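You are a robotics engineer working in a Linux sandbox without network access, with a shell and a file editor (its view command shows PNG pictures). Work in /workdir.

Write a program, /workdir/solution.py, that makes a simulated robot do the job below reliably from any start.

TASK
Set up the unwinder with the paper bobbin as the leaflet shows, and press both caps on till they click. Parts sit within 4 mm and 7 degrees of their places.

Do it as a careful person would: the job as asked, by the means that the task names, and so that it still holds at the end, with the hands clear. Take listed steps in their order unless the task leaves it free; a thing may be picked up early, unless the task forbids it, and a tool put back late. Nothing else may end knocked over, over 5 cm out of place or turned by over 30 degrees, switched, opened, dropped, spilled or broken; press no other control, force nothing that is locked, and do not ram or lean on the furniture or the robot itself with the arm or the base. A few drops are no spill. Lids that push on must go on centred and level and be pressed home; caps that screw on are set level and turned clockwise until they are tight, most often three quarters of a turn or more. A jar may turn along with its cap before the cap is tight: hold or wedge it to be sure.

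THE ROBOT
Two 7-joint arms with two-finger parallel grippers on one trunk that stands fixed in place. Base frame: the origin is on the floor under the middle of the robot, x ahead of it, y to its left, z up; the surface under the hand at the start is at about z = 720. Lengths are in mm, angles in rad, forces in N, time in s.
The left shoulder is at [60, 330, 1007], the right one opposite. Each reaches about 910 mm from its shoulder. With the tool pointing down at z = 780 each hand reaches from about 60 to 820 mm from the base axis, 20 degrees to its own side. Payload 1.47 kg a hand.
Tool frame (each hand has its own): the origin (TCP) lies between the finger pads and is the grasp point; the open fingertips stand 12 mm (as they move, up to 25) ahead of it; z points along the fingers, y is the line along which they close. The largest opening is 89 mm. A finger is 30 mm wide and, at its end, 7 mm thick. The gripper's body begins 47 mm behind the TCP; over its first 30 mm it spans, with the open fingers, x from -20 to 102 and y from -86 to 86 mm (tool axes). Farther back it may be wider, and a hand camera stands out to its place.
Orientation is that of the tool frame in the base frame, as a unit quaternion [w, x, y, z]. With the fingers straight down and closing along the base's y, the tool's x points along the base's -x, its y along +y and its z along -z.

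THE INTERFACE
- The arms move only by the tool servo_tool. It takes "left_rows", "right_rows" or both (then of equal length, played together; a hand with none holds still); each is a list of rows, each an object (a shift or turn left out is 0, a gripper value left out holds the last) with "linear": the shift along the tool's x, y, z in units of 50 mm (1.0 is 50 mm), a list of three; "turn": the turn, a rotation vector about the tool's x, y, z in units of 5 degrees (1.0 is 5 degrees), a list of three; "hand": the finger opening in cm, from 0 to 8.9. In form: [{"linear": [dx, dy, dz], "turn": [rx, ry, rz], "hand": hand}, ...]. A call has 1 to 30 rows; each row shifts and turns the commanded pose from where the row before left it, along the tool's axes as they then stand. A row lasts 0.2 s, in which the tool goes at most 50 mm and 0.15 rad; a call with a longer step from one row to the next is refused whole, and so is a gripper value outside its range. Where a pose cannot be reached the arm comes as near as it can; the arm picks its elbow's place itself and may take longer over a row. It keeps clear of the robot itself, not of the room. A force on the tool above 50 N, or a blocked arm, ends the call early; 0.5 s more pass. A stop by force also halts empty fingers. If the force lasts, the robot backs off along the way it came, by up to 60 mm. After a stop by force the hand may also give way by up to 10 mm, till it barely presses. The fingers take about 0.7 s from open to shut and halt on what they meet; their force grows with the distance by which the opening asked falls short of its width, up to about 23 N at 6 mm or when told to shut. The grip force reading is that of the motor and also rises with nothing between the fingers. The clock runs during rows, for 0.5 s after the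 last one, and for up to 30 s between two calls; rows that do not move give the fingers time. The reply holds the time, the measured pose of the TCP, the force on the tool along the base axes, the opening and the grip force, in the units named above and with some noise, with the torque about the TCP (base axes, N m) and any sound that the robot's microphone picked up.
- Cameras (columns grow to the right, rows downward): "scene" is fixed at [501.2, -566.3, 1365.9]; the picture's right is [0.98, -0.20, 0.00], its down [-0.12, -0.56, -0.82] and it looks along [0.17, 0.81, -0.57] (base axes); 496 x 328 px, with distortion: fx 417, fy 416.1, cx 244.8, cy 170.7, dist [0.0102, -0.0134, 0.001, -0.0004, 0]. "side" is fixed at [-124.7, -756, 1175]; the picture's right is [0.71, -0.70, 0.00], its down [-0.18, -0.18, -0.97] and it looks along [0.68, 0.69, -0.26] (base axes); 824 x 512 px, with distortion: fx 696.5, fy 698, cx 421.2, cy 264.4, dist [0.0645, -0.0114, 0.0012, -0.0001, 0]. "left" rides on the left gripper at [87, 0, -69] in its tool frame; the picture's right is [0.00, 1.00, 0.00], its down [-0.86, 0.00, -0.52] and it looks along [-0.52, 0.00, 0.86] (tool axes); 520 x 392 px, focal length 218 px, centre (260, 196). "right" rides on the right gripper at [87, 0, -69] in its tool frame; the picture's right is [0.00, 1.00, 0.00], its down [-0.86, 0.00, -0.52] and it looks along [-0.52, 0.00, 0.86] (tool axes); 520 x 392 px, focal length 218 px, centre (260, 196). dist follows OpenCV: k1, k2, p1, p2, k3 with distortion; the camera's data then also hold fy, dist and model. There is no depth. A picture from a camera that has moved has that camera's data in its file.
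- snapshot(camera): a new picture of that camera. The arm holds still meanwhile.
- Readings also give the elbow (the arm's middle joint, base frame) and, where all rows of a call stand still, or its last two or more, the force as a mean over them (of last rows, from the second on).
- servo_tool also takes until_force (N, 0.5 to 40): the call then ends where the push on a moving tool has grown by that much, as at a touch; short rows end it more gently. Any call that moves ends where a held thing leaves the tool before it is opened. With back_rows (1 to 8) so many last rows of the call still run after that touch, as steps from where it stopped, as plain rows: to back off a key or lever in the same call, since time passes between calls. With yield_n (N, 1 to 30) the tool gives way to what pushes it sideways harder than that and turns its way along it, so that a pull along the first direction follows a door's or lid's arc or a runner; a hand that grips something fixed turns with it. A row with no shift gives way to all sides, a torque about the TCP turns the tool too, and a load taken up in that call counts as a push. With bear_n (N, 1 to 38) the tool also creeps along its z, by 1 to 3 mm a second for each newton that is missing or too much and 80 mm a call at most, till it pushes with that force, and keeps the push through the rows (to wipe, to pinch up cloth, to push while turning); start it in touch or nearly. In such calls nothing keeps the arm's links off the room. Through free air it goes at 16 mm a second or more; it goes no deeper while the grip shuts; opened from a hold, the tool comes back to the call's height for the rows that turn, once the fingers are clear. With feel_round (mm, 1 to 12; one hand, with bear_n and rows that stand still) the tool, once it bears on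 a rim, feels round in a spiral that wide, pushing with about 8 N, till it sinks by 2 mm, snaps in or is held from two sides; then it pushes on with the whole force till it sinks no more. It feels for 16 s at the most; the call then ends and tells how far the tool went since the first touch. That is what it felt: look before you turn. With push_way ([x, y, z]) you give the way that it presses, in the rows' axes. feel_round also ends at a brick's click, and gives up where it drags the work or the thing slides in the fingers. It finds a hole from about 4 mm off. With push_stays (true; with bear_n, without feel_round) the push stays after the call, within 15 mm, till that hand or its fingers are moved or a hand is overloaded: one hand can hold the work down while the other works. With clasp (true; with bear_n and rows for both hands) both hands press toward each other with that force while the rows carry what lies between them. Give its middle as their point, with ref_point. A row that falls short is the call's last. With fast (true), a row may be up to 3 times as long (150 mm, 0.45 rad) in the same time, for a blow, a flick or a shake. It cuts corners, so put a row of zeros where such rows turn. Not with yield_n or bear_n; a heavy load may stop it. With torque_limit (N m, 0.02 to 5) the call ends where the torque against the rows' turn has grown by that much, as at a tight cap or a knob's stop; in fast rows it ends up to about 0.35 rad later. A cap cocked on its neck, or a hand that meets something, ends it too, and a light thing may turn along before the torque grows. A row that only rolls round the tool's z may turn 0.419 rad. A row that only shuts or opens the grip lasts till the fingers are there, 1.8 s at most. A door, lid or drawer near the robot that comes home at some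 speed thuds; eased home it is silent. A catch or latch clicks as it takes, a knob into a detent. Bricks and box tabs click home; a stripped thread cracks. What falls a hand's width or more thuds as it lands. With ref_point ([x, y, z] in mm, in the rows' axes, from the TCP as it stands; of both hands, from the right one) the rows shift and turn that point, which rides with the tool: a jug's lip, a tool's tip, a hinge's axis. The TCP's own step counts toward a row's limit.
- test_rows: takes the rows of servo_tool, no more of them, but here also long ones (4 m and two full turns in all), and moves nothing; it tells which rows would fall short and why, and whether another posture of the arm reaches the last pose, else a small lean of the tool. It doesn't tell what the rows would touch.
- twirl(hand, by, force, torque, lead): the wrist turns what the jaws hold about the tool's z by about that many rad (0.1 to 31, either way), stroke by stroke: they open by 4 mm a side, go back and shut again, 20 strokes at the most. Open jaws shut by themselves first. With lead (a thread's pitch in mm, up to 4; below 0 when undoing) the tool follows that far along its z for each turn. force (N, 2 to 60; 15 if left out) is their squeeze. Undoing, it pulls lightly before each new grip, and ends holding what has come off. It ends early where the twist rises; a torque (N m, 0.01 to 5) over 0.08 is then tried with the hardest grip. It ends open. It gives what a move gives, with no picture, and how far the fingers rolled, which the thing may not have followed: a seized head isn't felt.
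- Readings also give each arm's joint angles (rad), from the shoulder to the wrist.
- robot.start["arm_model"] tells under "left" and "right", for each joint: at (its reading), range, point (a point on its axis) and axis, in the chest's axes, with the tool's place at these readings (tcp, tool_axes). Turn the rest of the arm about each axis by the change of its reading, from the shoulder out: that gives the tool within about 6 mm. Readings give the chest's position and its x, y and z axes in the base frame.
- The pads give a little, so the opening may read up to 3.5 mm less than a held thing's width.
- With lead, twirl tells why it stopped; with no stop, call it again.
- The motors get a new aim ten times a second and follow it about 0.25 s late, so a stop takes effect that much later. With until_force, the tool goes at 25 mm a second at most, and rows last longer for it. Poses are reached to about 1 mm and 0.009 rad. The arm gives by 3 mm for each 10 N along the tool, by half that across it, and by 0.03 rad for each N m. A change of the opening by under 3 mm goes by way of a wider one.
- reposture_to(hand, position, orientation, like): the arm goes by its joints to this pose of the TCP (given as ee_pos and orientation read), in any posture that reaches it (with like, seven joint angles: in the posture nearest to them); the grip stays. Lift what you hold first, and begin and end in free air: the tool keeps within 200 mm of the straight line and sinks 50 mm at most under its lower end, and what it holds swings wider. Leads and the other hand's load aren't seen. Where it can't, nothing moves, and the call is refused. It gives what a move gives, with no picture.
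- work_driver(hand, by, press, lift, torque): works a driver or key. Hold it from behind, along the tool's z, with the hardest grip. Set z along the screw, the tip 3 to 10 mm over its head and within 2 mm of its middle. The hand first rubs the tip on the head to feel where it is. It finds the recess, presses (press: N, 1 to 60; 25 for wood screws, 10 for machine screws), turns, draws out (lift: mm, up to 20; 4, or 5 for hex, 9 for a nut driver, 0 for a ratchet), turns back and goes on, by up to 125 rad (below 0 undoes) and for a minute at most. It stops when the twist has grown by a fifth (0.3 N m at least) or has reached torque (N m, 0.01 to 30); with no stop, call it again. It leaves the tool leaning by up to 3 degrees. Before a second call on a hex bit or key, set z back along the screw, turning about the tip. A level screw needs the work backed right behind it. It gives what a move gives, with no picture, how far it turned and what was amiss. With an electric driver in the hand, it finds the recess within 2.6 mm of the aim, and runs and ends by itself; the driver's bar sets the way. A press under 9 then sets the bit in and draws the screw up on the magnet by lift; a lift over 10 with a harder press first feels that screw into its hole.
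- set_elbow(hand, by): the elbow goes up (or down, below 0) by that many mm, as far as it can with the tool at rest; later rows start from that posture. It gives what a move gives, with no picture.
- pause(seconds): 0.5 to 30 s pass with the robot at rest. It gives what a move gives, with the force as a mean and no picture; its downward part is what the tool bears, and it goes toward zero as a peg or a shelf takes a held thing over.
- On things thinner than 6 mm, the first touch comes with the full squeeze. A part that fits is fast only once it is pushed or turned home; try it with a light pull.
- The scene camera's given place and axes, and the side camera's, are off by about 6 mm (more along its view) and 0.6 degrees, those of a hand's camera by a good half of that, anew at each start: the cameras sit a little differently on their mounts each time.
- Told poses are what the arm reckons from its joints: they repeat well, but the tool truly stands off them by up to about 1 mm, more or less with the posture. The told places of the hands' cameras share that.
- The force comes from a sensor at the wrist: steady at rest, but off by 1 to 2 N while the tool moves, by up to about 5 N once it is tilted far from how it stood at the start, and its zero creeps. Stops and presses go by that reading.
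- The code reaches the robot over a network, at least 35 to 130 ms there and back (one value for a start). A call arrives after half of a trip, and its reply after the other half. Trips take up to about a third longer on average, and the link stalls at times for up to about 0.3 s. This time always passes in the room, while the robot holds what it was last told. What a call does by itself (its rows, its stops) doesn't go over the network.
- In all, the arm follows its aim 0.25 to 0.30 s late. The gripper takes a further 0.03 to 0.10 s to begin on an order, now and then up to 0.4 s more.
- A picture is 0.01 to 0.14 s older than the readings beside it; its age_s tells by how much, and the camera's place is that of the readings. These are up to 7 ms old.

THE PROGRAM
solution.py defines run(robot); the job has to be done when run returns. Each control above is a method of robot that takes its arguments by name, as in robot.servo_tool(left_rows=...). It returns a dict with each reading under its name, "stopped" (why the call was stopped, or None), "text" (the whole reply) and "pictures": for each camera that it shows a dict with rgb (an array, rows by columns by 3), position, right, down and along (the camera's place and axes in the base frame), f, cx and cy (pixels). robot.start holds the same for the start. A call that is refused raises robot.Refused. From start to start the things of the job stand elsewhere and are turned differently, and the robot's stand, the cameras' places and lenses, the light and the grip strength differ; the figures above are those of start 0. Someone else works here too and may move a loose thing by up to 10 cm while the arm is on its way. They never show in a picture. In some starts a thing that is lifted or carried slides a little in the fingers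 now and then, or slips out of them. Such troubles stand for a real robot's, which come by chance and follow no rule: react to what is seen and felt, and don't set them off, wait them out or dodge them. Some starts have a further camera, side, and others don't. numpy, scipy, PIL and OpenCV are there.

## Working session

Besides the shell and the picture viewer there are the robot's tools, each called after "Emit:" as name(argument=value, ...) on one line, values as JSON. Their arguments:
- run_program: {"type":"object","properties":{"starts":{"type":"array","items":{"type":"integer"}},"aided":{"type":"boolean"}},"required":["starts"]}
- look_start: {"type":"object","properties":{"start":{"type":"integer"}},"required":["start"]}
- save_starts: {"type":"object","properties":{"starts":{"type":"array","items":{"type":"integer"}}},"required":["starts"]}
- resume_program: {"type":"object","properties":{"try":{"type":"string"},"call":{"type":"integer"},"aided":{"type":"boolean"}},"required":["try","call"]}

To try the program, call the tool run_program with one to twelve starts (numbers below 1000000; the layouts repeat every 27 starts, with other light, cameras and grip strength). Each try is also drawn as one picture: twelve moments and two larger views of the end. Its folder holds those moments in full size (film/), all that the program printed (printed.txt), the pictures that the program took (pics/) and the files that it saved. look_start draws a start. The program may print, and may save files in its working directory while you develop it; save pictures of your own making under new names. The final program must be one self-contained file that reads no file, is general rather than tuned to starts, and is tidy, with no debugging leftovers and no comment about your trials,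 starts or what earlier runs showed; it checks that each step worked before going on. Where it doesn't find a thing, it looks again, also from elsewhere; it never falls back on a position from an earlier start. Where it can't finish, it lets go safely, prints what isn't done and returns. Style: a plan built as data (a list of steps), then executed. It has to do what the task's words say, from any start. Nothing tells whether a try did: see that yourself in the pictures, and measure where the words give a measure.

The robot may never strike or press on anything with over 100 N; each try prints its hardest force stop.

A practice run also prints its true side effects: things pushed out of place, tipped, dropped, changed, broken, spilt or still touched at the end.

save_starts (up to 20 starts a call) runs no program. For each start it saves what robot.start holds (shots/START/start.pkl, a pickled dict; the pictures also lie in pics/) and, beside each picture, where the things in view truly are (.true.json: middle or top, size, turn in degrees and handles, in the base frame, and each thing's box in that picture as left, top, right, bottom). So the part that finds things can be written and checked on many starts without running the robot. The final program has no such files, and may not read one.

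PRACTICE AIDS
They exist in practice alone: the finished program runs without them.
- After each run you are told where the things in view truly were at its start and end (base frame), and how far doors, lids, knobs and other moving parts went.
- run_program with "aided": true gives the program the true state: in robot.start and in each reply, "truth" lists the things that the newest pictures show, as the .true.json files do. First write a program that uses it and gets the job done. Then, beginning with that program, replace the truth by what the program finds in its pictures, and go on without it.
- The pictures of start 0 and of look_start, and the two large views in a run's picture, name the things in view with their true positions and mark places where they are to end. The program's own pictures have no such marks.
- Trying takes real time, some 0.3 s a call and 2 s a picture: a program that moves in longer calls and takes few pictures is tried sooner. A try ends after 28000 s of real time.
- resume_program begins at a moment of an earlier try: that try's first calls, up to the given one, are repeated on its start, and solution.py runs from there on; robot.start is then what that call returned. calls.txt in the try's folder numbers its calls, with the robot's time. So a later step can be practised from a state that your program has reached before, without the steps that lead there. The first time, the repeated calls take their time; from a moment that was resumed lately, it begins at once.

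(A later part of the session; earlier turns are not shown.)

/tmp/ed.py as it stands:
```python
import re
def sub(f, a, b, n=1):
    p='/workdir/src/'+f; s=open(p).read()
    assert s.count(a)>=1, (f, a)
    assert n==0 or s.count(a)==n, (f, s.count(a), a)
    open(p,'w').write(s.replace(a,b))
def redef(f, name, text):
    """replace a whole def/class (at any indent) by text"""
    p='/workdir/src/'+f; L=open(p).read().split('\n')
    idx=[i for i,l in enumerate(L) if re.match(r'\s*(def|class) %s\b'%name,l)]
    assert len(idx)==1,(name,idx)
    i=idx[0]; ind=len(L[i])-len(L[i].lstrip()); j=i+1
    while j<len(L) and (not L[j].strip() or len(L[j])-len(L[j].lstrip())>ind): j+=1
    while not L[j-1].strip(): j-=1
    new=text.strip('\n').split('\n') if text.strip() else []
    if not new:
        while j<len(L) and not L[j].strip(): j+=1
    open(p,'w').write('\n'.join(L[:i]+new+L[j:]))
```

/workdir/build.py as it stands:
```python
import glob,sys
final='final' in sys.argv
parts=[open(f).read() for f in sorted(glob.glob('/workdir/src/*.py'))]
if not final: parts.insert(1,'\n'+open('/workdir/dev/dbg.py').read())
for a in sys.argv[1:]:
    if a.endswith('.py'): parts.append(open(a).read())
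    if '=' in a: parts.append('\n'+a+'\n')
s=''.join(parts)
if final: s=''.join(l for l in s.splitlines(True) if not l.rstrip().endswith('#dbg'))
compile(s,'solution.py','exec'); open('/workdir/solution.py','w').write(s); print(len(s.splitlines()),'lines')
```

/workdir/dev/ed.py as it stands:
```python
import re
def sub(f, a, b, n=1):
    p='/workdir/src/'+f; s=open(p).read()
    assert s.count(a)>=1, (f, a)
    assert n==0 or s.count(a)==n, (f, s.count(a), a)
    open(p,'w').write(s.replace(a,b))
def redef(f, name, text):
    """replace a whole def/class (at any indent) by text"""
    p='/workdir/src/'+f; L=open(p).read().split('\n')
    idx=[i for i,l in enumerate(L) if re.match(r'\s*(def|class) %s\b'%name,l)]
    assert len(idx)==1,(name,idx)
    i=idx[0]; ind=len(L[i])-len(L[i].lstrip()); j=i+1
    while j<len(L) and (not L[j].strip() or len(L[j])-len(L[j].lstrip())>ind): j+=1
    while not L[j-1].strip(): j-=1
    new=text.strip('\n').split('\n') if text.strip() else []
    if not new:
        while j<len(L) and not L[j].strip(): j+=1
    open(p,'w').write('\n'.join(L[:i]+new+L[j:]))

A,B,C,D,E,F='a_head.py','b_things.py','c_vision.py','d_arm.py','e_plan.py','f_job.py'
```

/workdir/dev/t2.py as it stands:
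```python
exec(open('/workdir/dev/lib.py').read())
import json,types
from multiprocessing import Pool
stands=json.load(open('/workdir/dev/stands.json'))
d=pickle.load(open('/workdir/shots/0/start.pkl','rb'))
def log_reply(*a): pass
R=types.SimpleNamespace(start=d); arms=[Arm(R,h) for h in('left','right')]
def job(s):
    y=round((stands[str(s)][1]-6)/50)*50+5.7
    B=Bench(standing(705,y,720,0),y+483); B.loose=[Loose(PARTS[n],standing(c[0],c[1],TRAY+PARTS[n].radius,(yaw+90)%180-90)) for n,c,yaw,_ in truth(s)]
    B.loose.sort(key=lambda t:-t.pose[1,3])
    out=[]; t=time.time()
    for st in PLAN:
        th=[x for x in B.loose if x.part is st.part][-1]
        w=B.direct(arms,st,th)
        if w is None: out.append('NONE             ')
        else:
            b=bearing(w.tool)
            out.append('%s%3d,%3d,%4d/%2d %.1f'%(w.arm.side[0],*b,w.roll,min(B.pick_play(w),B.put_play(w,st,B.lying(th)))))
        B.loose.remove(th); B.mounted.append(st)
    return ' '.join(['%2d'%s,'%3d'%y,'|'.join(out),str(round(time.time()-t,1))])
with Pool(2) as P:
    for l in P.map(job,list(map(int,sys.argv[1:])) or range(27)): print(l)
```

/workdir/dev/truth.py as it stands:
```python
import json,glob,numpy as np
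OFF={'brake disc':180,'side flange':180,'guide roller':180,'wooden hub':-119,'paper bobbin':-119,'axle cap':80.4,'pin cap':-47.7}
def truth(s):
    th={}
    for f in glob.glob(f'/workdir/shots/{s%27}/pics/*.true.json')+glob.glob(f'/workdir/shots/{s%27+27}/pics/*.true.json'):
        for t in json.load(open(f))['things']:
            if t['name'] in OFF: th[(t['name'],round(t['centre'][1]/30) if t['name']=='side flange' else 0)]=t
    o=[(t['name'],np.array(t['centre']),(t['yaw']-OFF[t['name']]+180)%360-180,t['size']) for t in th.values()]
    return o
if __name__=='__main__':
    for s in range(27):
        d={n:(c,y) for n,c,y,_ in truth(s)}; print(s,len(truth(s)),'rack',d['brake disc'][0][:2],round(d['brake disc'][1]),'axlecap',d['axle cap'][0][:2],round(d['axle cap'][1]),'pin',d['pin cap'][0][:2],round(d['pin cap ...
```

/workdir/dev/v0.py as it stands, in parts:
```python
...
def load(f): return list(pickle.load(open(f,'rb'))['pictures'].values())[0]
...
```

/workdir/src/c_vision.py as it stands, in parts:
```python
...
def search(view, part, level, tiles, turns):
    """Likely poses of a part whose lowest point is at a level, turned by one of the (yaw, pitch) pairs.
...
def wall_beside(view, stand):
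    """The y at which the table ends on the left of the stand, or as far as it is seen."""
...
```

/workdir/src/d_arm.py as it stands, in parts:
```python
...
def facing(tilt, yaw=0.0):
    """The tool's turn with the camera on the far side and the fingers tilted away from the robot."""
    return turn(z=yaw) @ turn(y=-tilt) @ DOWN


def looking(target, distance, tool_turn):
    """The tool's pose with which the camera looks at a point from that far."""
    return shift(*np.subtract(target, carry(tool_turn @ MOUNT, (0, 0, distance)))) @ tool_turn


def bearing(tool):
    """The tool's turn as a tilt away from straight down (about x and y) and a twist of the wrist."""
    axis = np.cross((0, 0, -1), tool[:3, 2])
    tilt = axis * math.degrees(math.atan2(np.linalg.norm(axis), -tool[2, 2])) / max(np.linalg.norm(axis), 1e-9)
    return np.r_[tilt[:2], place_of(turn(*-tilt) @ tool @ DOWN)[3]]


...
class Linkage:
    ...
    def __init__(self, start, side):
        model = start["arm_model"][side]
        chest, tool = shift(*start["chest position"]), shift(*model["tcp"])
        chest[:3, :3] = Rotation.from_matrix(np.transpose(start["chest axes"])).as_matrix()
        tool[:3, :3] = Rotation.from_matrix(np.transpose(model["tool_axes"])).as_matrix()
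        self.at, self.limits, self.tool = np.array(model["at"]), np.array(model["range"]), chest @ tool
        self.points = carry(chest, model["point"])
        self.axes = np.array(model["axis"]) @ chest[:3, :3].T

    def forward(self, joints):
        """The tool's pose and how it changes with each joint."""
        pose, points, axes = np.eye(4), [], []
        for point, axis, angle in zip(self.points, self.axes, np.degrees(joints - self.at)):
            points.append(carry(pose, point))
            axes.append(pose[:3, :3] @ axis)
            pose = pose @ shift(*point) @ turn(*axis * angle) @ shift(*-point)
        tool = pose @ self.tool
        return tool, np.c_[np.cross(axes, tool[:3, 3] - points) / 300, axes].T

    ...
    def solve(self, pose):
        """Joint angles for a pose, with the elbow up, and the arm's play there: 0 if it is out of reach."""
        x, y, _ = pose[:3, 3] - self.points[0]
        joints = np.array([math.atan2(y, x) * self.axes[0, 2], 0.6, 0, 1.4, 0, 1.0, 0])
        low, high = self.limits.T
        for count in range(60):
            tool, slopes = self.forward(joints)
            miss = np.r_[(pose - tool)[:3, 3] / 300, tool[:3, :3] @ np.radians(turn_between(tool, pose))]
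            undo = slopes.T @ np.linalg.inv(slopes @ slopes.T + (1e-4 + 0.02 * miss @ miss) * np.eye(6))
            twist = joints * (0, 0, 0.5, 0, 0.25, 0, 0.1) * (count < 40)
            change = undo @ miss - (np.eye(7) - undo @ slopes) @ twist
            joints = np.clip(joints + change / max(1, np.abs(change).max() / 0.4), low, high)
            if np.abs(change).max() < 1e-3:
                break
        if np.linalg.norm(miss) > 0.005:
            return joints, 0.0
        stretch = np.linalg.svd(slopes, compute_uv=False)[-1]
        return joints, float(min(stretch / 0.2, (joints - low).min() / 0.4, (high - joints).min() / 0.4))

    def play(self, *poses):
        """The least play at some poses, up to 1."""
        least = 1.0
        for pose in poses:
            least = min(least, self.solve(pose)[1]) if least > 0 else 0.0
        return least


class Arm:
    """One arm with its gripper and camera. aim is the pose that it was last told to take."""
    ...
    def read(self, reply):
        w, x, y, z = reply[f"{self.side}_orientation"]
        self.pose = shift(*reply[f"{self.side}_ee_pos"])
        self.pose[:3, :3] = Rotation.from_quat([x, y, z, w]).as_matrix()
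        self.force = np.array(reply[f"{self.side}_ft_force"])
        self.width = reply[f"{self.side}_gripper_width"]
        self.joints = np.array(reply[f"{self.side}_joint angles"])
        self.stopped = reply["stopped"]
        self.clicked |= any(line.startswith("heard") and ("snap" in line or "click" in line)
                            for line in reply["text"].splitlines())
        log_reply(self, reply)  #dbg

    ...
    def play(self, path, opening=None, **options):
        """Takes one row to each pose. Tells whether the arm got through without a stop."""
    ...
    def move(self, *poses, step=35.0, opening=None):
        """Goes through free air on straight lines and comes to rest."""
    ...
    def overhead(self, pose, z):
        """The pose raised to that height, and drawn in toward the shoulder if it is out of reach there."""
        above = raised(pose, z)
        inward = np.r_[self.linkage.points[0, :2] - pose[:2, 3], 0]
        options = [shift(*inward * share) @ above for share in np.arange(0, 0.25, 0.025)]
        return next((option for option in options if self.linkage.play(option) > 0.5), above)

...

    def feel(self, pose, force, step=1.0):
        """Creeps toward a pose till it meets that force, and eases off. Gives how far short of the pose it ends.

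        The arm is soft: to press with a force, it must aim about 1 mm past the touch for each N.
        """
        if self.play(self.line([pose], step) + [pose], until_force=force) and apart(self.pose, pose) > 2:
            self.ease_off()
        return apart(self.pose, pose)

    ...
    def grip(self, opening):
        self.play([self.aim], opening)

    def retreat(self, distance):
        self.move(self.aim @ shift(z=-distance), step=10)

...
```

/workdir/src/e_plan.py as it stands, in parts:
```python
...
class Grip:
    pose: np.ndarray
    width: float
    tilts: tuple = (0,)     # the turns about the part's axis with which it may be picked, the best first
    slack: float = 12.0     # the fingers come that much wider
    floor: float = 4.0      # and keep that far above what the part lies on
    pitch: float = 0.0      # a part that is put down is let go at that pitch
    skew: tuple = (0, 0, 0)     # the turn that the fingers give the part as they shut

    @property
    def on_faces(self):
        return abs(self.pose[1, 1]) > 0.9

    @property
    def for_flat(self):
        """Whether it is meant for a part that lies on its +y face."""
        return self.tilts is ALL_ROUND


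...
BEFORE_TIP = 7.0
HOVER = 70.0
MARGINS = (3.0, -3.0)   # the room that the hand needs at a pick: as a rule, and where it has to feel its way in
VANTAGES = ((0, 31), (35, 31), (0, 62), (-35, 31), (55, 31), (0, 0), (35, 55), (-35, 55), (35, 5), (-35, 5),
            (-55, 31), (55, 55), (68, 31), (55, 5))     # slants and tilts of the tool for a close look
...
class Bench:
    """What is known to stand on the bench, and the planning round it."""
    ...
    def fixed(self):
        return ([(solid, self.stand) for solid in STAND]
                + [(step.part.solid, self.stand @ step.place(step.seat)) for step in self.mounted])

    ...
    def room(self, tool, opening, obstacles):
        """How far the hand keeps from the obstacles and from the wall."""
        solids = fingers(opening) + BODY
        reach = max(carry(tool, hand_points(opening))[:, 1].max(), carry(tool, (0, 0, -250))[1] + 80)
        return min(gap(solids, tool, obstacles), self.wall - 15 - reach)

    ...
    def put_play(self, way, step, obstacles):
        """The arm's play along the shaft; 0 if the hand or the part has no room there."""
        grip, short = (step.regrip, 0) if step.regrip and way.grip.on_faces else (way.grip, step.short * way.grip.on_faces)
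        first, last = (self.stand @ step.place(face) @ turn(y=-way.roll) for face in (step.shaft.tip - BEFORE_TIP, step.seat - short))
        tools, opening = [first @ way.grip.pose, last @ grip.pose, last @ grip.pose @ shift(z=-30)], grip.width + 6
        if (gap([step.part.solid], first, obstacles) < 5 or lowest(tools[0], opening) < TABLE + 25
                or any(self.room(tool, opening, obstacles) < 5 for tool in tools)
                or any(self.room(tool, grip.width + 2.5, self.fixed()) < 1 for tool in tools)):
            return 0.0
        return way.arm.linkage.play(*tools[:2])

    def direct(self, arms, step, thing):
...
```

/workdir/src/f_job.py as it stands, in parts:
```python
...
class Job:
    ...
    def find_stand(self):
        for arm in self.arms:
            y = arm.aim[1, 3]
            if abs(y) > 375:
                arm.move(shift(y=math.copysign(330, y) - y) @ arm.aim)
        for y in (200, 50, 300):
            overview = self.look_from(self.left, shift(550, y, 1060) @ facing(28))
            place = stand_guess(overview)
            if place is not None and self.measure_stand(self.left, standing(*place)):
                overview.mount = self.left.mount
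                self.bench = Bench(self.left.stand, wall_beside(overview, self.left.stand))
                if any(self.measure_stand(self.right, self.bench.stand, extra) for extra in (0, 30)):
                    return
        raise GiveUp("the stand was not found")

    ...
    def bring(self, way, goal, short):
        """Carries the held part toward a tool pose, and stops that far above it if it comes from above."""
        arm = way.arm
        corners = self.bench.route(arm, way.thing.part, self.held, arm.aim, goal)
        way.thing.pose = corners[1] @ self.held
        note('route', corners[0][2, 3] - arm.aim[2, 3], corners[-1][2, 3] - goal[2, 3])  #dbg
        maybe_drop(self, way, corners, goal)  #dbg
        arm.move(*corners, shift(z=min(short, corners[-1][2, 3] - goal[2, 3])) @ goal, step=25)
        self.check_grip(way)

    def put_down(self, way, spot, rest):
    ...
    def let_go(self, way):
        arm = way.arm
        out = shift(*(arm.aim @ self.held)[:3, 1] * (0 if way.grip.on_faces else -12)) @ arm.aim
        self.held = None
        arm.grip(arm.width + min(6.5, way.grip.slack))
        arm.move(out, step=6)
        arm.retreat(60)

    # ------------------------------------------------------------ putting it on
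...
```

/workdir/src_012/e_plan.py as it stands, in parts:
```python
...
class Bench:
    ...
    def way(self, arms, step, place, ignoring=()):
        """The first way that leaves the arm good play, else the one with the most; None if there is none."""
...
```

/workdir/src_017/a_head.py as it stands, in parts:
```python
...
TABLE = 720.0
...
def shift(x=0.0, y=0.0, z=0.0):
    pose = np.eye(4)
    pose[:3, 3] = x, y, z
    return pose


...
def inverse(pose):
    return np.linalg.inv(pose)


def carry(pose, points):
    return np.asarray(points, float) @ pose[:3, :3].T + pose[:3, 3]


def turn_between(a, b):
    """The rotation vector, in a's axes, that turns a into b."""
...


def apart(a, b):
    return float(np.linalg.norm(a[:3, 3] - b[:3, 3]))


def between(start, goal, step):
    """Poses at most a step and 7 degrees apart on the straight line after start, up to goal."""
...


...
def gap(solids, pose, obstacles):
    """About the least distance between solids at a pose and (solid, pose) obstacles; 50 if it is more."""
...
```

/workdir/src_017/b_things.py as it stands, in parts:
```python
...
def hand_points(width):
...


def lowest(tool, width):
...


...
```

```bash
cd /workdir && cat runs/018_start1*/log.txt runs/017_start1*/log.txt | python3 -c "
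import sys,re,numpy as np
J=[];S=[]
for l in sys.stdin:
    m=re.search(r'\. ([lr]) \[(.*?)\].* j \[(.*?)\]',l)
    if m: J.append([float(x) for x in m.group(3).split()]); S.append(m.group(1))
J=np.array(J);S=np.array(S)
np.set_printoptions(precision=2,suppress=True,linewidth=150)
for s in 'lr':
    print(s,(S==s).sum()); print(np.percentile(J[S==s],[0,0.5,2,10,50,90,98,99.5,100],axis=0))
"
```

```text
l 3856
[[-2.3  -1.1  -2.5   0.5  -3.   -1.3  -2.9 ]
 [-2.07 -0.87 -1.5   0.8  -2.4  -0.7  -2.6 ]
 [-0.6  -0.7  -0.6   0.9  -1.8  -0.2  -2.2 ]
 [-0.2  -0.1  -0.2   1.4  -0.9   0.2  -1.1 ]
 [ 0.3   0.5   0.    1.9  -0.3   0.5   0.1 ]
 [ 0.7   0.7   0.2   2.3   0.1   1.1   0.9 ]
 [ 1.    1.    0.6   2.5   1.1   1.3   2.3 ]
 [ 1.5   1.2   2.3   2.6   1.8   1.5   2.7 ]
 [ 3.    1.8   2.6   2.9   2.8   1.7   3.  ]]
r 3887
[[-1.8  -1.1  -1.3   0.6  -2.5  -1.4  -2.8 ]
 [-0.7  -0.7  -0.8   0.8  -2.1  -0.86 -2.5 ]
 [-0.4  -0.7  -0.7   1.   -1.6  -0.5  -1.5 ]
 [ 0.   -0.   -0.4   1.2  -0.5   0.3   0.  ]
 [ 0.6   0.7  -0.1   1.6   0.    0.6   1.6 ]
 [ 1.    0.9   0.1   2.3   0.4   1.1   2.4 ]
 [ 1.1   1.1   0.9   2.5   1.3   1.3   2.6 ]
 [ 1.2   1.2   1.4   2.6   2.5   1.5   2.7 ]
 [ 1.6   1.2   2.3   2.9   3.    1.7   3.1 ]]
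```

```bash
cd /workdir && sed -n '105,113p' runs/018_start113/calls.txt; cat dev/lib.py; grep -n "stand left" runs/018_start113/log.txt; cat > dev/sw.py <<'E'
exec(open('/workdir/dev/lib.py').read())
import types
np.set_printoptions(precision=2,suppress=True,linewidth=160)
d=pickle.load(open('/workdir/shots/0/start.pkl','rb'))
def log_reply(*a): pass
arm=Arm(types.SimpleNamespace(start=d),'left')
for dist in (200,250,310):
    tool=looking((694.8,417.3,779.8),dist+60,facing(62)); tool=arm.overhead(tool,980)
    j,p=arm.linkage.solve(tool); print(tool[:3,3],j,p)
    j0=np.array([0.2,0.1,-0.1,2.0,-1.0,0.7,0.7])
    for s in np.linspace(0,1,8):
        T=arm.linkage.forward(j0+(j-j0)*s)[0]; P=carry(T,hand_points(89))
        print('  ',T[:3,3],P[:,1].max().round(),P[:,2].min().round(),bearing(T))
    break
T=arm.linkage.forward(np.array([-0.1,0,-0.2,2.6,-0.7,-0.5,0.4]))[0];P=carry(T,hand_points(89)); print(T[:3,3],P[:,1].max(),bearing(T))
E
python3 dev/sw.py
```

```text
105 179.4 s snapshot
106 180.8 s servo_tool
107 183.0 s reposture_to
108 184.6 s servo_tool
109 184.7 s snapshot
110 186.3 s servo_tool
111 188.5 s reposture_to
112 189.7 s servo_tool
113 192.3 s reposture_to
import glob,pickle,time,sys
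sys.path.insert(0,'/workdir/dev')
exec(''.join(open(f).read() for f in sorted(glob.glob('/workdir/src/*.py'))))
def note(*a): pass
from truth import truth
from PIL import Image
np.set_printoptions(precision=2,suppress=True,linewidth=170)
def pose_of(st,h):
    T=shift(*st[h+'_ee_pos']); T[:3,:3]=Rotation.from_quat(st[h+'_orientation'],scalar_first=True).as_matrix(); return T
def oldview(f,mount=MOUNT):
    d=pickle.load(open(f,'rb')); h,p=list(d['pictures'].items())[0]
    v=View(p,pose_of(d['state'],h),d['state'][h+'_gripper_width'],mount); v.rgb=p['rgb']; return v
def overlay(v,items,sc=3,im=None):
    if im is None: im=cv2.resize(v.rgb,None,fx=sc,fy=sc,interpolation=cv2.INTER_CUBIC)
    for solid,pose in items:
        seen=inverse(v.camera)@pose
        for p in v.project(carry(seen,outline_points(v,solid,seen,3)[0])):
            cv2.circle(im,tuple(np.clip(((p+.5)*sc-.5)*16,-1e5,1e5).astype(int)),14,(255,0,255),-1,cv2.LINE_AA,4)
    return im
PARTS={p.name:p for p in (DISC,FLANGE,HUB,BOBBIN,AXLE_CAP,ROLLER,PIN_CAP)}

def view(run,n):
    d=pickle.load(open(sorted(glob.glob(f'/workdir/runs/{run}*'))[0]+'/v%03d.pkl'%n,'rb'))
    v=View(d['pic'],d['tool'],d['width'],d['mount'],d['tc']); v.rgb=d['pic']['rgb']; v.d=d; return v
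17:  19.9 stand left [705.4  57.  720.2   0.1] [ 0.8 -1.8 -5.1] 0.92
[582.36 417.3  980.  ] [-0.4   0.03  0.01  2.62 -0.58 -0.65  0.3 ] 0.8634713709473908
   [ 659.59  354.78 1021.38] 408.0 977.0 [ 31.99 -34.56  -5.11]
   [654.61 354.98 992.14] 413.0 952.0 [ 24.01 -35.67  -7.42]
   [647.39 356.07 971.48] 423.0 935.0 [ 16.66 -37.5   -8.55]
   [638.67 359.52 959.39] 433.0 927.0 [ 10.19 -40.3   -8.61]
   [628.54 366.7  955.3 ] 445.0 927.0 [  4.93 -44.21  -7.71]
   [616.51 378.59 958.22] 460.0 933.0 [  1.24 -49.25  -5.93]
   [601.55 395.57 966.9 ] 477.0 945.0 [ -0.52 -55.27  -3.33]
   [582.36 417.29 979.99] 498.0 960.0 [  0. -62.   0.]
[582.21 366.77 964.96] 451.3078387584548 [ -4.62 -55.55  -5.53]
```

```bash
cd /workdir && ls runs/018_start113/film runs/018_start113/pics | head -70 | tr '\n' ' '; cat runs/018_start113/printed.txt | head -20; python3 - <<'E'
from PIL import Image
import glob,pickle
ims=[Image.fromarray(pickle.load(open('/workdir/runs/018_start113/v%03d.pkl'%n,'rb'))['pic']['rgb'][...,:3]) for n in (1,27,28,29)]
W=Image.new('RGB',(1040,784))
for k,i in enumerate(ims): W.paste(i,((k%2)*520,(k//2)*392))
W.save('/workdir/m1.png')
E
```

```text
runs/018_start113/film: 00_0s.png 01_42s.png 02_66s.png 03_105s.png 04_155s.png 05_227s.png 06_281s.png 07_393s.png 08_543s.png 09_709s.png 10_786s.png 11_878s.png  runs/018_start113/pics: 000_left.json 000_left.png 000_right.json 000_right.png 000_scene.json 000_scene.png 000_side.json 000_side.png 006_left.json 006_left.png 009_left.json 009_left.png 012_left.json 012_left.png 014_left.json 014_left.png 016_left.json 016_left.png 024_right.json 024_right.png 026_right.json 026_right.png 029_right.json 029_right.png 031_right.json 031_right.png 036_right.json 036_right.png 042_left.json 042_left.png 046_left.json 046_left.png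 048_left.json 048_left.png 057_left.json 057_left.png 064_left.json 064_left.png 069_left.json 069_left.png 074_left.json 074_left.png 079_left.json 079_left.png 083_left.json 083_left.png 088_left.json 088_left.png 093_left.json 093_left.png 098_left.json 098_left.png 103_left.json 103_left.png 107_left.json brake disc: dropped on purpose
brake disc: the left arm was stopped in row 7 (left hand): the force on the tool passed its limit at 55 N (the readings are from after the stop); the commanded pose is now the measured one
wooden hub: dropped on purpose
pin cap: dropped on purpose
pin cap: it slipped out of the fingers
pin cap: the fingers met something on their way to it
Stopped: the pin cap lies where no hand can take it. Not put on: pin cap.
```

View /workdir/m1.png

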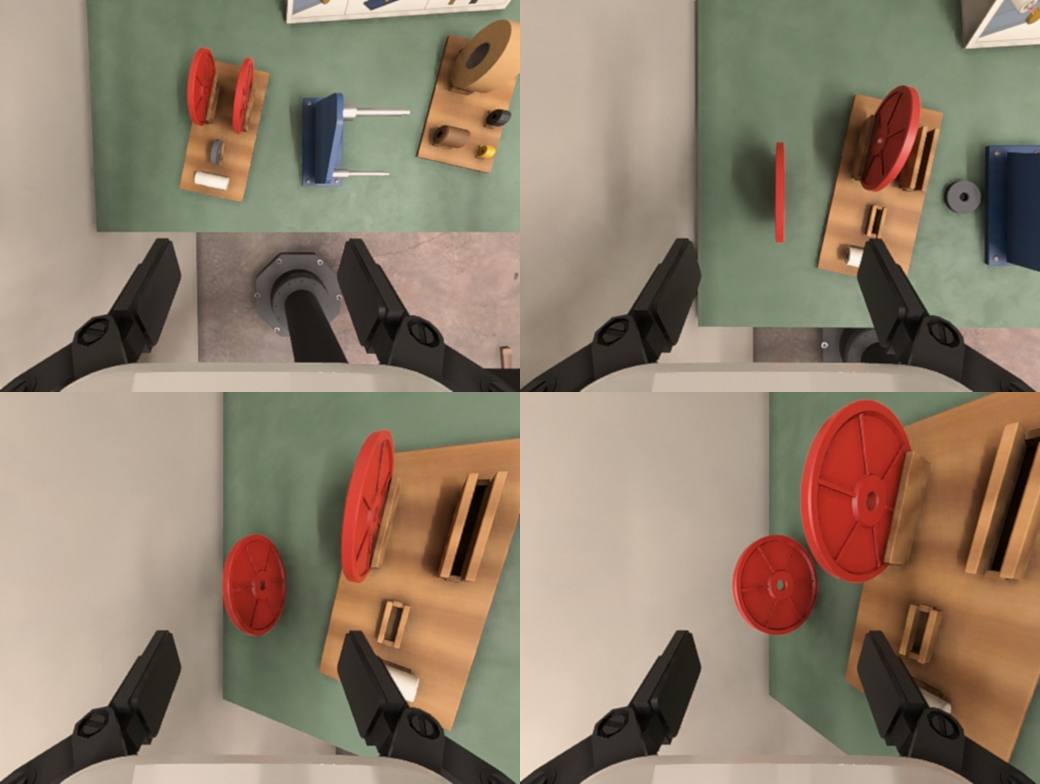

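```bash
cd /workdir && python3 - <<'E'
from PIL import Image
a=Image.open('/workdir/runs/018_start113/pics/000_side.png').convert('RGB'); b=Image.open('/workdir/runs/018_start113/pics/000_scene.png').convert('RGB')
W=Image.new('RGB',(a.width+b.width,max(a.height,b.height))); W.paste(a,(0,0)); W.paste(b,(a.width,0)); W.save('m1.png')
E
cat runs/018_start113/pics/000_side.json | head -c 600
```

```text
{"position": [562.6, -780.7, 1204.0], "right": [0.995, -0.0999, 0.0], "down": [-0.0385, -0.3832, -0.9229], "along": [0.0922, 0.9183, -0.3851], "f": 619.6, "cx": 421.2, "cy": 264.4, "fy": 620.9, "dist": [0.0645, -0.0114, 0.0012, -0.0001, 0], "model": "radial", "age_s": 0.051}
```

View /workdir/m1.png

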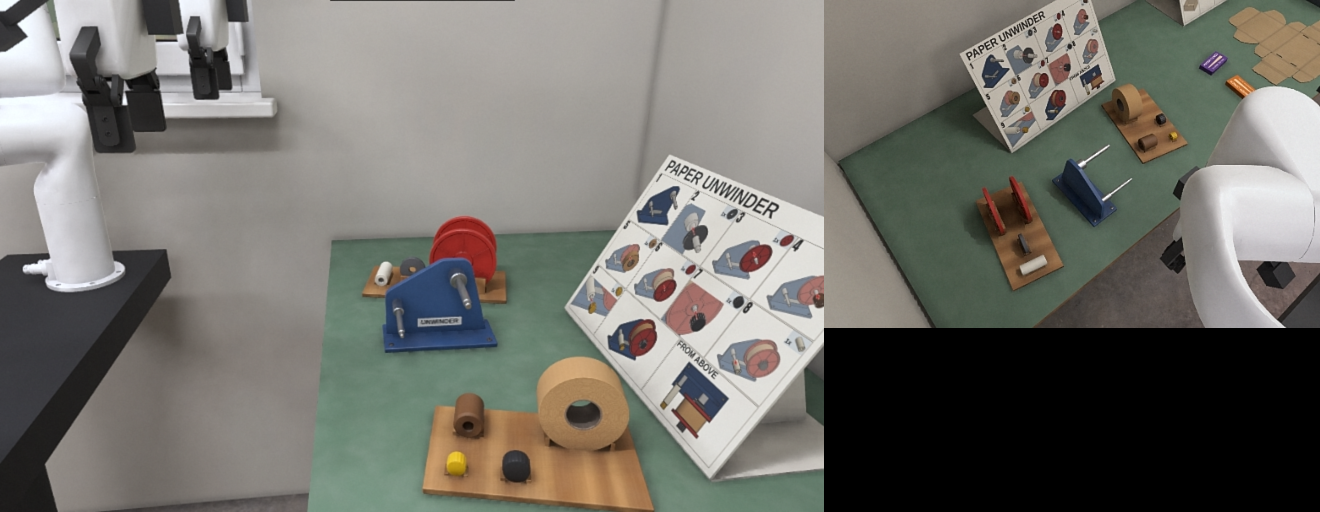

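```bash
cd /workdir && grep -n "55 N" runs/018_start113/log.txt | cut -c1-60; t=$(grep "55 N" runs/018_start113/log.txt | head -1 | awk '{print $1}'); awk -v t=$t '$1>=t-40 && $1<=t+6' runs/018_start113/log.txt | cut -c1-170 | grep -v view
```

```text
180: 250.5    . l [671.8   3.5 849.5] F [3.1 2.2 6.9] w 52.0
181: 250.5 TROUBLE the left arm was stopped in row 7 (left h
 214.0    . l [682.8 158.5 748.2] F [0.3 2.7 2. ] w 60.0 j [-0.   0.7  0.2  1.8  2.   0.5 -2.6]  
 215.2    . l [682.7 158.6 748.3] F [0.3 2.8 1.7] w 60.0 j [-0.   0.7  0.2  1.8  2.   0.5 -2.6]  
 216.7    . l [682.7 158.6 748.2] F [0.4 2.8 1.8] w 47.6 j [-0.   0.7  0.2  1.8  2.   0.5 -2.6]  
 216.7 gripped 47.6 47.8 [ 0.3 -0.3 -0.4]
 218.5    . l [682.9 158.7 762.7] F [0.3 2.7 1.4] w 47.6 j [-0.   0.7  0.2  1.8  2.   0.5 -2.6]  
 220.1    . l [683.1 158.6 792.4] F [0.5 2.8 1.4] w 47.6 j [-0.   0.6  0.2  1.9  1.9  0.5 -2.5]  
 220.1 in hand [ 0.1  0.  -0. ] [-0.7  0.  -0.2] 0.61 true [ 0.1 -0.4 -0.5]
 220.1 route 116.38 105.48
 226.9    . l [696.1 -63.  843.2] F [0.9 2.3 1.3] w 47.2 j [ 1.3  1.8 -1.6  0.9  0.3  1.  -0.1]  
 228.3    . l [696.4 -62.8 828.1] F [0.6 2.  1.6] w 47.2 j [ 1.3  1.8 -1.6  0.9  0.3  1.  -0.1]  
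 229.5    . l [696.4 -62.9 828.5] F [0.7 1.7 1.6] w 47.2 j [ 1.3  1.8 -1.6  0.9  0.3  1.  -0.1]  
 229.5 in hand [-0.   0.  -0.9] [-1.  0. -0.] 0.79 true [ 0.6  0.1 -1.2]
 231.7    . l [696.1 -61.5 828.3] F [0.9 1.8 1.6] w 47.2 j [ 1.3  1.8 -1.6  0.9  0.3  1.  -0.1]  
 234.3    . l [696.7 -47.7 828. ] F [0.  1.6 1.2] w 47.2 j [ 1.4  1.8 -1.6  1.   0.4  1.  -0.1]  
 234.3 enter -84.8 [0. 0. 0.] 5 8.43 [0.  1.6 1.2]
 235.5    . l [696.7 -50.6 828.1] F [0.2 1.7 1.3] w 47.2 j [ 1.4  1.8 -1.6  1.   0.4  1.  -0.1]  
 237.8    . l [695.  -41.3 827.6] F [-1.   2.7  1.5] w 47.2 j [ 1.4  1.8 -1.5  1.1  0.4  0.9 -0.1] FELT e row's line, as far along as the tool got 
 237.8 enter -74.2 [0. 0. 0.] 5 4.26 [-1.   2.7  1.5]
 239.2    . l [694.8 -39.5 827.7] F [-1.6  1.4  0.8] w 47.2 j [ 1.4  1.8 -1.5  1.1  0.4  0.9 -0.1]  
 239.2 enter -74.2 [0. 0. 0.] 9 6.02 [-1.6  1.4  0.8]
 246.3    . l [694.8  27.5 827.9] F [-1.8  0.9  0.7] w 47.2 j [ 1.5  1.8 -1.5  1.4  0.4  0.7 -0.2] FELT e row's line, as far along as the tool got 
 246.3 slide brake disc 6 -1.26 [-1.8  0.9  0.7]
 247.3    . l [696.5  27.6 828.3] F [0.8 1.9 1.1] w 53.2 j [ 1.5  1.8 -1.5  1.4  0.4  0.7 -0.2]  
 248.7    . l [696.3  15.6 828.1] F [0.9 2.1 1.5] w 53.2 j [ 1.5  1.8 -1.5  1.4  0.4  0.7 -0.2]  
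 250.5    . l [671.8   3.5 849.5] F [3.1 2.2 6.9] w 52.0 j [ 1.6  1.8 -1.5  1.4  0.3  0.9 -0.1] stopped in row 7 (left hand): the force on the tool passed its limit at 55
 250.5 TROUBLE the left arm was stopped in row 7 (left hand): the force on the tool passed its limit at 55 N (the readings are from after the stop); the commanded pose is
 252.3    . l [640.7 -19.9 852.1] F [0.7 2.4 1.5] w 46.8 j [ 1.7  1.8 -1.5  1.4  0.3  0.9 -0.1]  
 252.3 seated brake disc [-0.3 -0.8 -0.6] [-0.8  0.  -0.1] 0.72
 254.7    . l [646.4 -19.3 978.2] F [1.  2.3 1.2] w 46.8 j [ 1.7  1.6 -1.6  1.5  0.3  0.9 -0.3]  
 254.7 not arrived [ 5.8  1.9 -1.8] [ 2.  -0.6 -1.3]
```

```bash
cd /workdir && grep -n " 24[5-9]\.\| 250\." runs/018_start113/calls.txt; cat > dev/x1.py <<'E'

def run(robot):
    arm = Arm.__new__(Arm); arm.robot, arm.side, arm.clicked = robot, 'left', False
    arm.read(robot.start); arm.aim = arm.pose
    start = arm.pose
    print(robot.start['left_elbow'], arm.joints)
    for k in range(8):
        arm.play([arm.aim @ shift(z=-7)] * 2)
        print(k, (inverse(arm.aim) @ arm.pose)[:3, 3], turn_between(arm.aim, arm.pose), arm.force, arm.joints, arm.stopped)
        if apart(arm.aim, arm.pose) > 4: break
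    r = robot.set_elbow(hand='left', by=300); arm.read(r); print(r['left_elbow'], arm.joints, (inverse(arm.aim) @ arm.pose)[:3, 3], r['text'][-300:])
E
python3 build.py dev/x1.py
```

```text
138:138 246.3 s servo_tool
139:139 247.3 s servo_tool
140:140 248.7 s servo_tool
141:141 250.5 s servo_tool
1807 lines
```

Emit:
resume_program(try="018_start113", call=140)

```text
start 113: the program ran to its end; ended at 254 s after 4 calls; force stops 1, the hardest at 50 N; side effects: none; picture: runs/019_start113/film.png
truly, at the start (base frame, mm): brake disc middle [655.0, 282.0, 752.0], turned 168.0 degrees; side flange middle [755.0, 296.0, 787.0], turned 168.0 degrees; wooden hub middle [684.0, -163.0, 746.0], turned -131.0 degrees; paper bobbin middle [810.0, -196.0, 777.0], turned -131.0 degrees; side flange middle [741.0, 227.0, 787.0], turned 168.0 degrees; guide roller middle [601.0, 293.0, 740.0], turned 168.0 degrees; axle cap middle [720.0, -254.0, 742.0], turned 69.0 degrees; pin cap middle [657.0, -239.0, 738.0], turned -60.0 degrees
truly, at the end (base frame, mm): brake disc middle [705.0, 51.0, 825.0], turned 0.0 degrees; side flange middle [755.0, 296.0, 787.0], turned -116.0 degrees; wooden hub middle [684.0, -163.0, 746.0], turned -131.0 degrees; paper bobbin middle [810.0, -196.0, 777.0], turned -131.0 degrees; side flange middle [695.0, 417.0, 780.0], turned 0.0 degrees; guide roller middle [601.0, 293.0, 740.0], turned -117.0 degrees; axle cap middle [720.0, -254.0, 742.0], turned 69.0 degrees; pin cap middle [657.0, -239.0, 738.0], turned -60.0 degrees; bobbin cradle middle [750.0, -214.0, 730.0], turned -103.0 degrees; flange rack middle [699.0, 272.0, 739.0], turned -102.0 degrees; leaflet middle [1016.0, -56.0, 853.0], turned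 -86.0 degrees
[130.0, 49.2, 938.0] [ 1.5  1.8 -1.5  1.4  0.4  0.7 -0.2]
0 [ 0.  -0.9  0.1] [-0.   0.1 -0.1] [1.  2.2 1.5] [ 1.5  1.8 -1.5  1.4  0.4  0.7 -0.2] None
1 [ 0.3 -1.5  1.5] [ 0.1 -0.1 -0.3] [4.4 1.7 1.9] [ 1.5  1.8 -1.5  1.4  0.4  0.8 -0.2] None
2 [-1.5 -3.2  6. ] [ 0.8 -0.7 -0.8] [13.6  3.7  2.3] [ 1.5  1.8 -1.5  1.4  0.4  0.8 -0.2] None
[238.1, 115.9, 1112.9] [ 0.9  1.  -0.2  1.3 -1.4  1.2  0.6] [-0.5 -4.   4.7] ight_gripper_width: 88.8
right_grasp_force: 0.2
right_joint angles: [0.002, -0.698, -0.002, 2.454, -0.002, 1.124, 0.002]
right_elbow: [-88.0, -330.0, 1265.1]
chest position: [0.2, 0.1, 1007.0]
chest axes: [[1.0, 0.0, -0.0001], [0.0, 1.0, 0.0], [0.0001, 0.0, 1.0]]
stops so far: 1, the hardest at 50 N
```

```bash
cd /workdir && python3 dev/t2.py > /tmp/t2_before.txt; cp -r src src_018; python3 - <<'EOF'
exec(open('/workdir/dev/ed.py').read())
sub(D,'''        self.axes = np.array(model["axis"]) @ chest[:3, :3].T
''','''        self.axes = np.array(model["axis"]) @ chest[:3, :3].T
        self.widest = math.inf      # the y that no joint may pass
''')
sub(D,'''"""The tool's pose and how it changes with each joint."""''','''"""The tool's pose, how it changes with each joint, and where the joints are."""''')
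sub(D,'''axes].T

''','''axes].T, np.array(points)

''')
sub(D,"tool, slopes = self.forward(joints)","tool, slopes, points = self.forward(joints)")
sub(D,'''        return joints, float(min(stretch / 0.2, (joints - low).min() / 0.4, (high - joints).min() / 0.4))
''','''        return joints, float(min(stretch / 0.2, (joints - low).min() / 0.4, (high - joints).min() / 0.4,
                                 (self.widest - points[:, 1].max()) / 20))
''')
sub(D,'''        self.joints = np.array(reply[f"{self.side}_joint angles"])
''','''        self.elbow = np.array(reply[f"{self.side}_elbow"])
        self.joints = np.array(reply[f"{self.side}_joint angles"])  #dbg
''')
sub(D,'''    def feel(self, pose, force, step=1.0):''','''    def lift_elbow(self):
        """Brings the elbow back up if it has sunk toward the trunk."""
        if self.elbow[2] < self.linkage.points[0, 2] + 50:
            self.read(self.robot.set_elbow(hand=self.side, by=300))
            self.aim = self.pose

    def feel(self, pose, force, step=1.0):''')
sub(F,'''        arm.move(*corners, shift(z=min(short, corners[-1][2, 3] - goal[2, 3])) @ goal, step=25)
''','''        arm.move(*corners, shift(z=min(short, corners[-1][2, 3] - goal[2, 3])) @ goal, step=25)
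        arm.lift_elbow()
''')
sub(F,'''                self.bench = Bench(self.left.stand, wall_beside(overview, self.left.stand))
''','''                self.bench = Bench(self.left.stand, wall_beside(overview, self.left.stand))
                self.left.linkage.widest = self.bench.wall - 85
''')
sub(E,'''        tools, opening = [first @ way.grip.pose, last @ grip.pose, last @ grip.pose @ shift(z=-30)], grip.width + 6
        if (gap([step.part.solid], first, obstacles) < 5 or lowest(tools[0], opening) < TABLE + 25
                or any(self.room(tool, opening, obstacles) < 5 for tool in tools)
                or any(self.room(tool, grip.width + 2.5, self.fixed()) < 1 for tool in tools)):
            return 0.0
        return way.arm.linkage.play(*tools[:2])
''','''        start, end = first @ way.grip.pose, last @ grip.pose
        out = last @ shift(y=-grip.back_off) @ grip.pose
        away = out @ shift(z=-RETREAT)
        tools = [start, *between(start, last @ way.grip.pose, 40)[:-1], end, *between(out, away, 12),
                 *between(away, shift(z=90) @ away, 30)]
        if (gap([step.part.solid], first, obstacles) < 5 or lowest(start, grip.width + 6) < TABLE + 25
                or any(self.room(tool, grip.width + 6, obstacles) < 5 for tool in tools)
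                or any(self.room(tool, grip.width + (2.5 if grip.on_faces else 6), self.fixed()) < 1 for tool in tools)):
            return 0.0
        return way.arm.linkage.play(start, end)
''')
sub(E,'''    @property
    def for_flat(self):''','''    @property
    def back_off(self):
        """How far the opened fingers go back along the part's axis before they are drawn away."""
        return 0.0 if self.on_faces else 12.0

    @property
    def for_flat(self):''')
sub(E,"HOVER = 70.0\n","HOVER = 70.0\nRETREAT = 60.0\n")
sub(F,'''[:3, 1] * (0 if way.grip.on_faces else -12)) @ arm.aim''','''[:3, 1] * -way.grip.back_off) @ arm.aim''')
sub(F,"        arm.retreat(60)\n","        arm.retreat(RETREAT)\n")
EOF
sed -i 's/    out=\[\]; t=time.time()/    arms[0].linkage.widest=B.wall-85; out=[]; t=time.time()/' dev/t2.py; python3 dev/t2.py > /tmp/t2_after.txt; diff <(cut -c1-160 /tmp/t2_before.txt | sed 's/ [0-9.]*$//') <(cut -c1-160 /tmp/t2_after.txt| sed 's/ [0-9.]*$//'); head -3 /tmp/t2_after.txt; cat dev/t9.py
```

```text
 0 155 l-12,-21, -29/25 1.0|l-12,-21, -29/25 1.0|NONE             |r  5,-24,  11/25 1.0|l-12,-21, -29/25 1.0|r  0,  0, -77/25 1.0|l  0,  0,-119/25 1.0|r  0,  0, -78/25 1.0 5.6
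 1 155 l  3,-24,   7/25 1.0|l  3,-24,   7/25 1.0|r  0,  0, -82/35 1.0|r  3,-24,   7/25 1.0|l  3,-24,   7/25 1.0|r  0,  0, -82/25 1.0|l  0,  0, -82/25 1.0|r  0,  0, -82/25 1.0 1.9
 2 105 l-11,-22, -28/25 1.0|l-11,-22, -28/25 1.0|r  0,  0, -84/25 1.0|r  2,-24,   6/25 1.0|l-11,-22, -28/25 1.0|r  4,  0, -83/25 1.0|l  0,  0,-118/25 1.0|r  0,  0, -84/25 1.0 2.1
# Monte Carlo: which dropped poses have a way?  t9.py step n
exec(open('/workdir/dev/lib.py').read())
import types,random
from multiprocessing import Pool
d=pickle.load(open('/workdir/shots/0/start.pkl','rb'))
def log_reply(*a): pass
R=types.SimpleNamespace(start=d); arms=[Arm(R,h) for h in('left','right')]
def one(a):
    k,seed=a; rng=random.Random(seed*10+k); step=PLAN[k]; part=step.part
    sy=rng.choice([55.7,55.7,105.7,105.7,155.7,205.7,205.7,255.7]); b=Bench(shift(705,sy,720),sy+480); b.mounted=PLAN[:k]
    while True:
        x,y=step.shaft.x+rng.gauss(0,70),-90+rng.gauss(0,55)
        flat=part is not ROLLER and rng.random()<0.4
        pitch=rng.choice([90,-90]) if flat else 0; yaw=rng.choice([rng.gauss(0,15),rng.uniform(-180,180)])
        pose=standing(705+x,sy+y,TABLE+part.height(pitch),yaw,pitch)
        if -200<x<185-part.radius and gap([part.solid],pose,b.fixed())>0: break
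    th=Loose(part,pose); b.loose=[th]; t0=time.time()
    w=b.direct(arms,step,th); kind='direct'
    if w is None:
        picks=b.picks_to_move(arms,th); kind='aside'
        if not picks: b.margin=-3; picks=b.picks_to_move(arms,th); kind='tight'
        spots=sorted([(705+xx,sy+yy) for xx in (-110,-70,-30,10,50) for yy in (-450,-410,-130,-170,130,400)],key=lambda s:math.dist(s,th.pose[:2,3]))
        w=b.aside(picks,spots,lambda rest:b.would_serve(arms,step,th,th,rest))
        if w is None:
            kind='twice'; w=b.aside(picks,spots,lambda rest:min(apart(rest,th.pose),apart(rest,b.stand))>180)
        if w is None: kind='NOPUT' if picks else 'NONE'
    th.known=False
    if max(len(list(islice(b.vantages(a,part,pose),2))) for a in arms)<2: kind='NOSEE'
    return k,kind,(round(x),round(y),pitch,round(yaw),int(sy)),time.time()-t0
if __name__=='__main__':
  n=int(sys.argv[1]); ks=list(map(int,sys.argv[2:])) or range(8)
  with Pool(2) as P:
    for k in ks:
        r=P.map(one,[(k,s) for s in range(n)],1)
        print(PLAN[k].part.name,{c:sum(x[1]==c for x in r) for c in ('direct','aside','tight','twice','NOSEE','NOPUT','NONE')},'max %.0fs'%max(x[3] for x in r))
        print('    ',*[(x[1][:3],*x[2]) for x in r if x[1][0]=='N'],flush=True)
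```

```bash
cd /workdir && python3 build.py
```

```text
1817 lines
```

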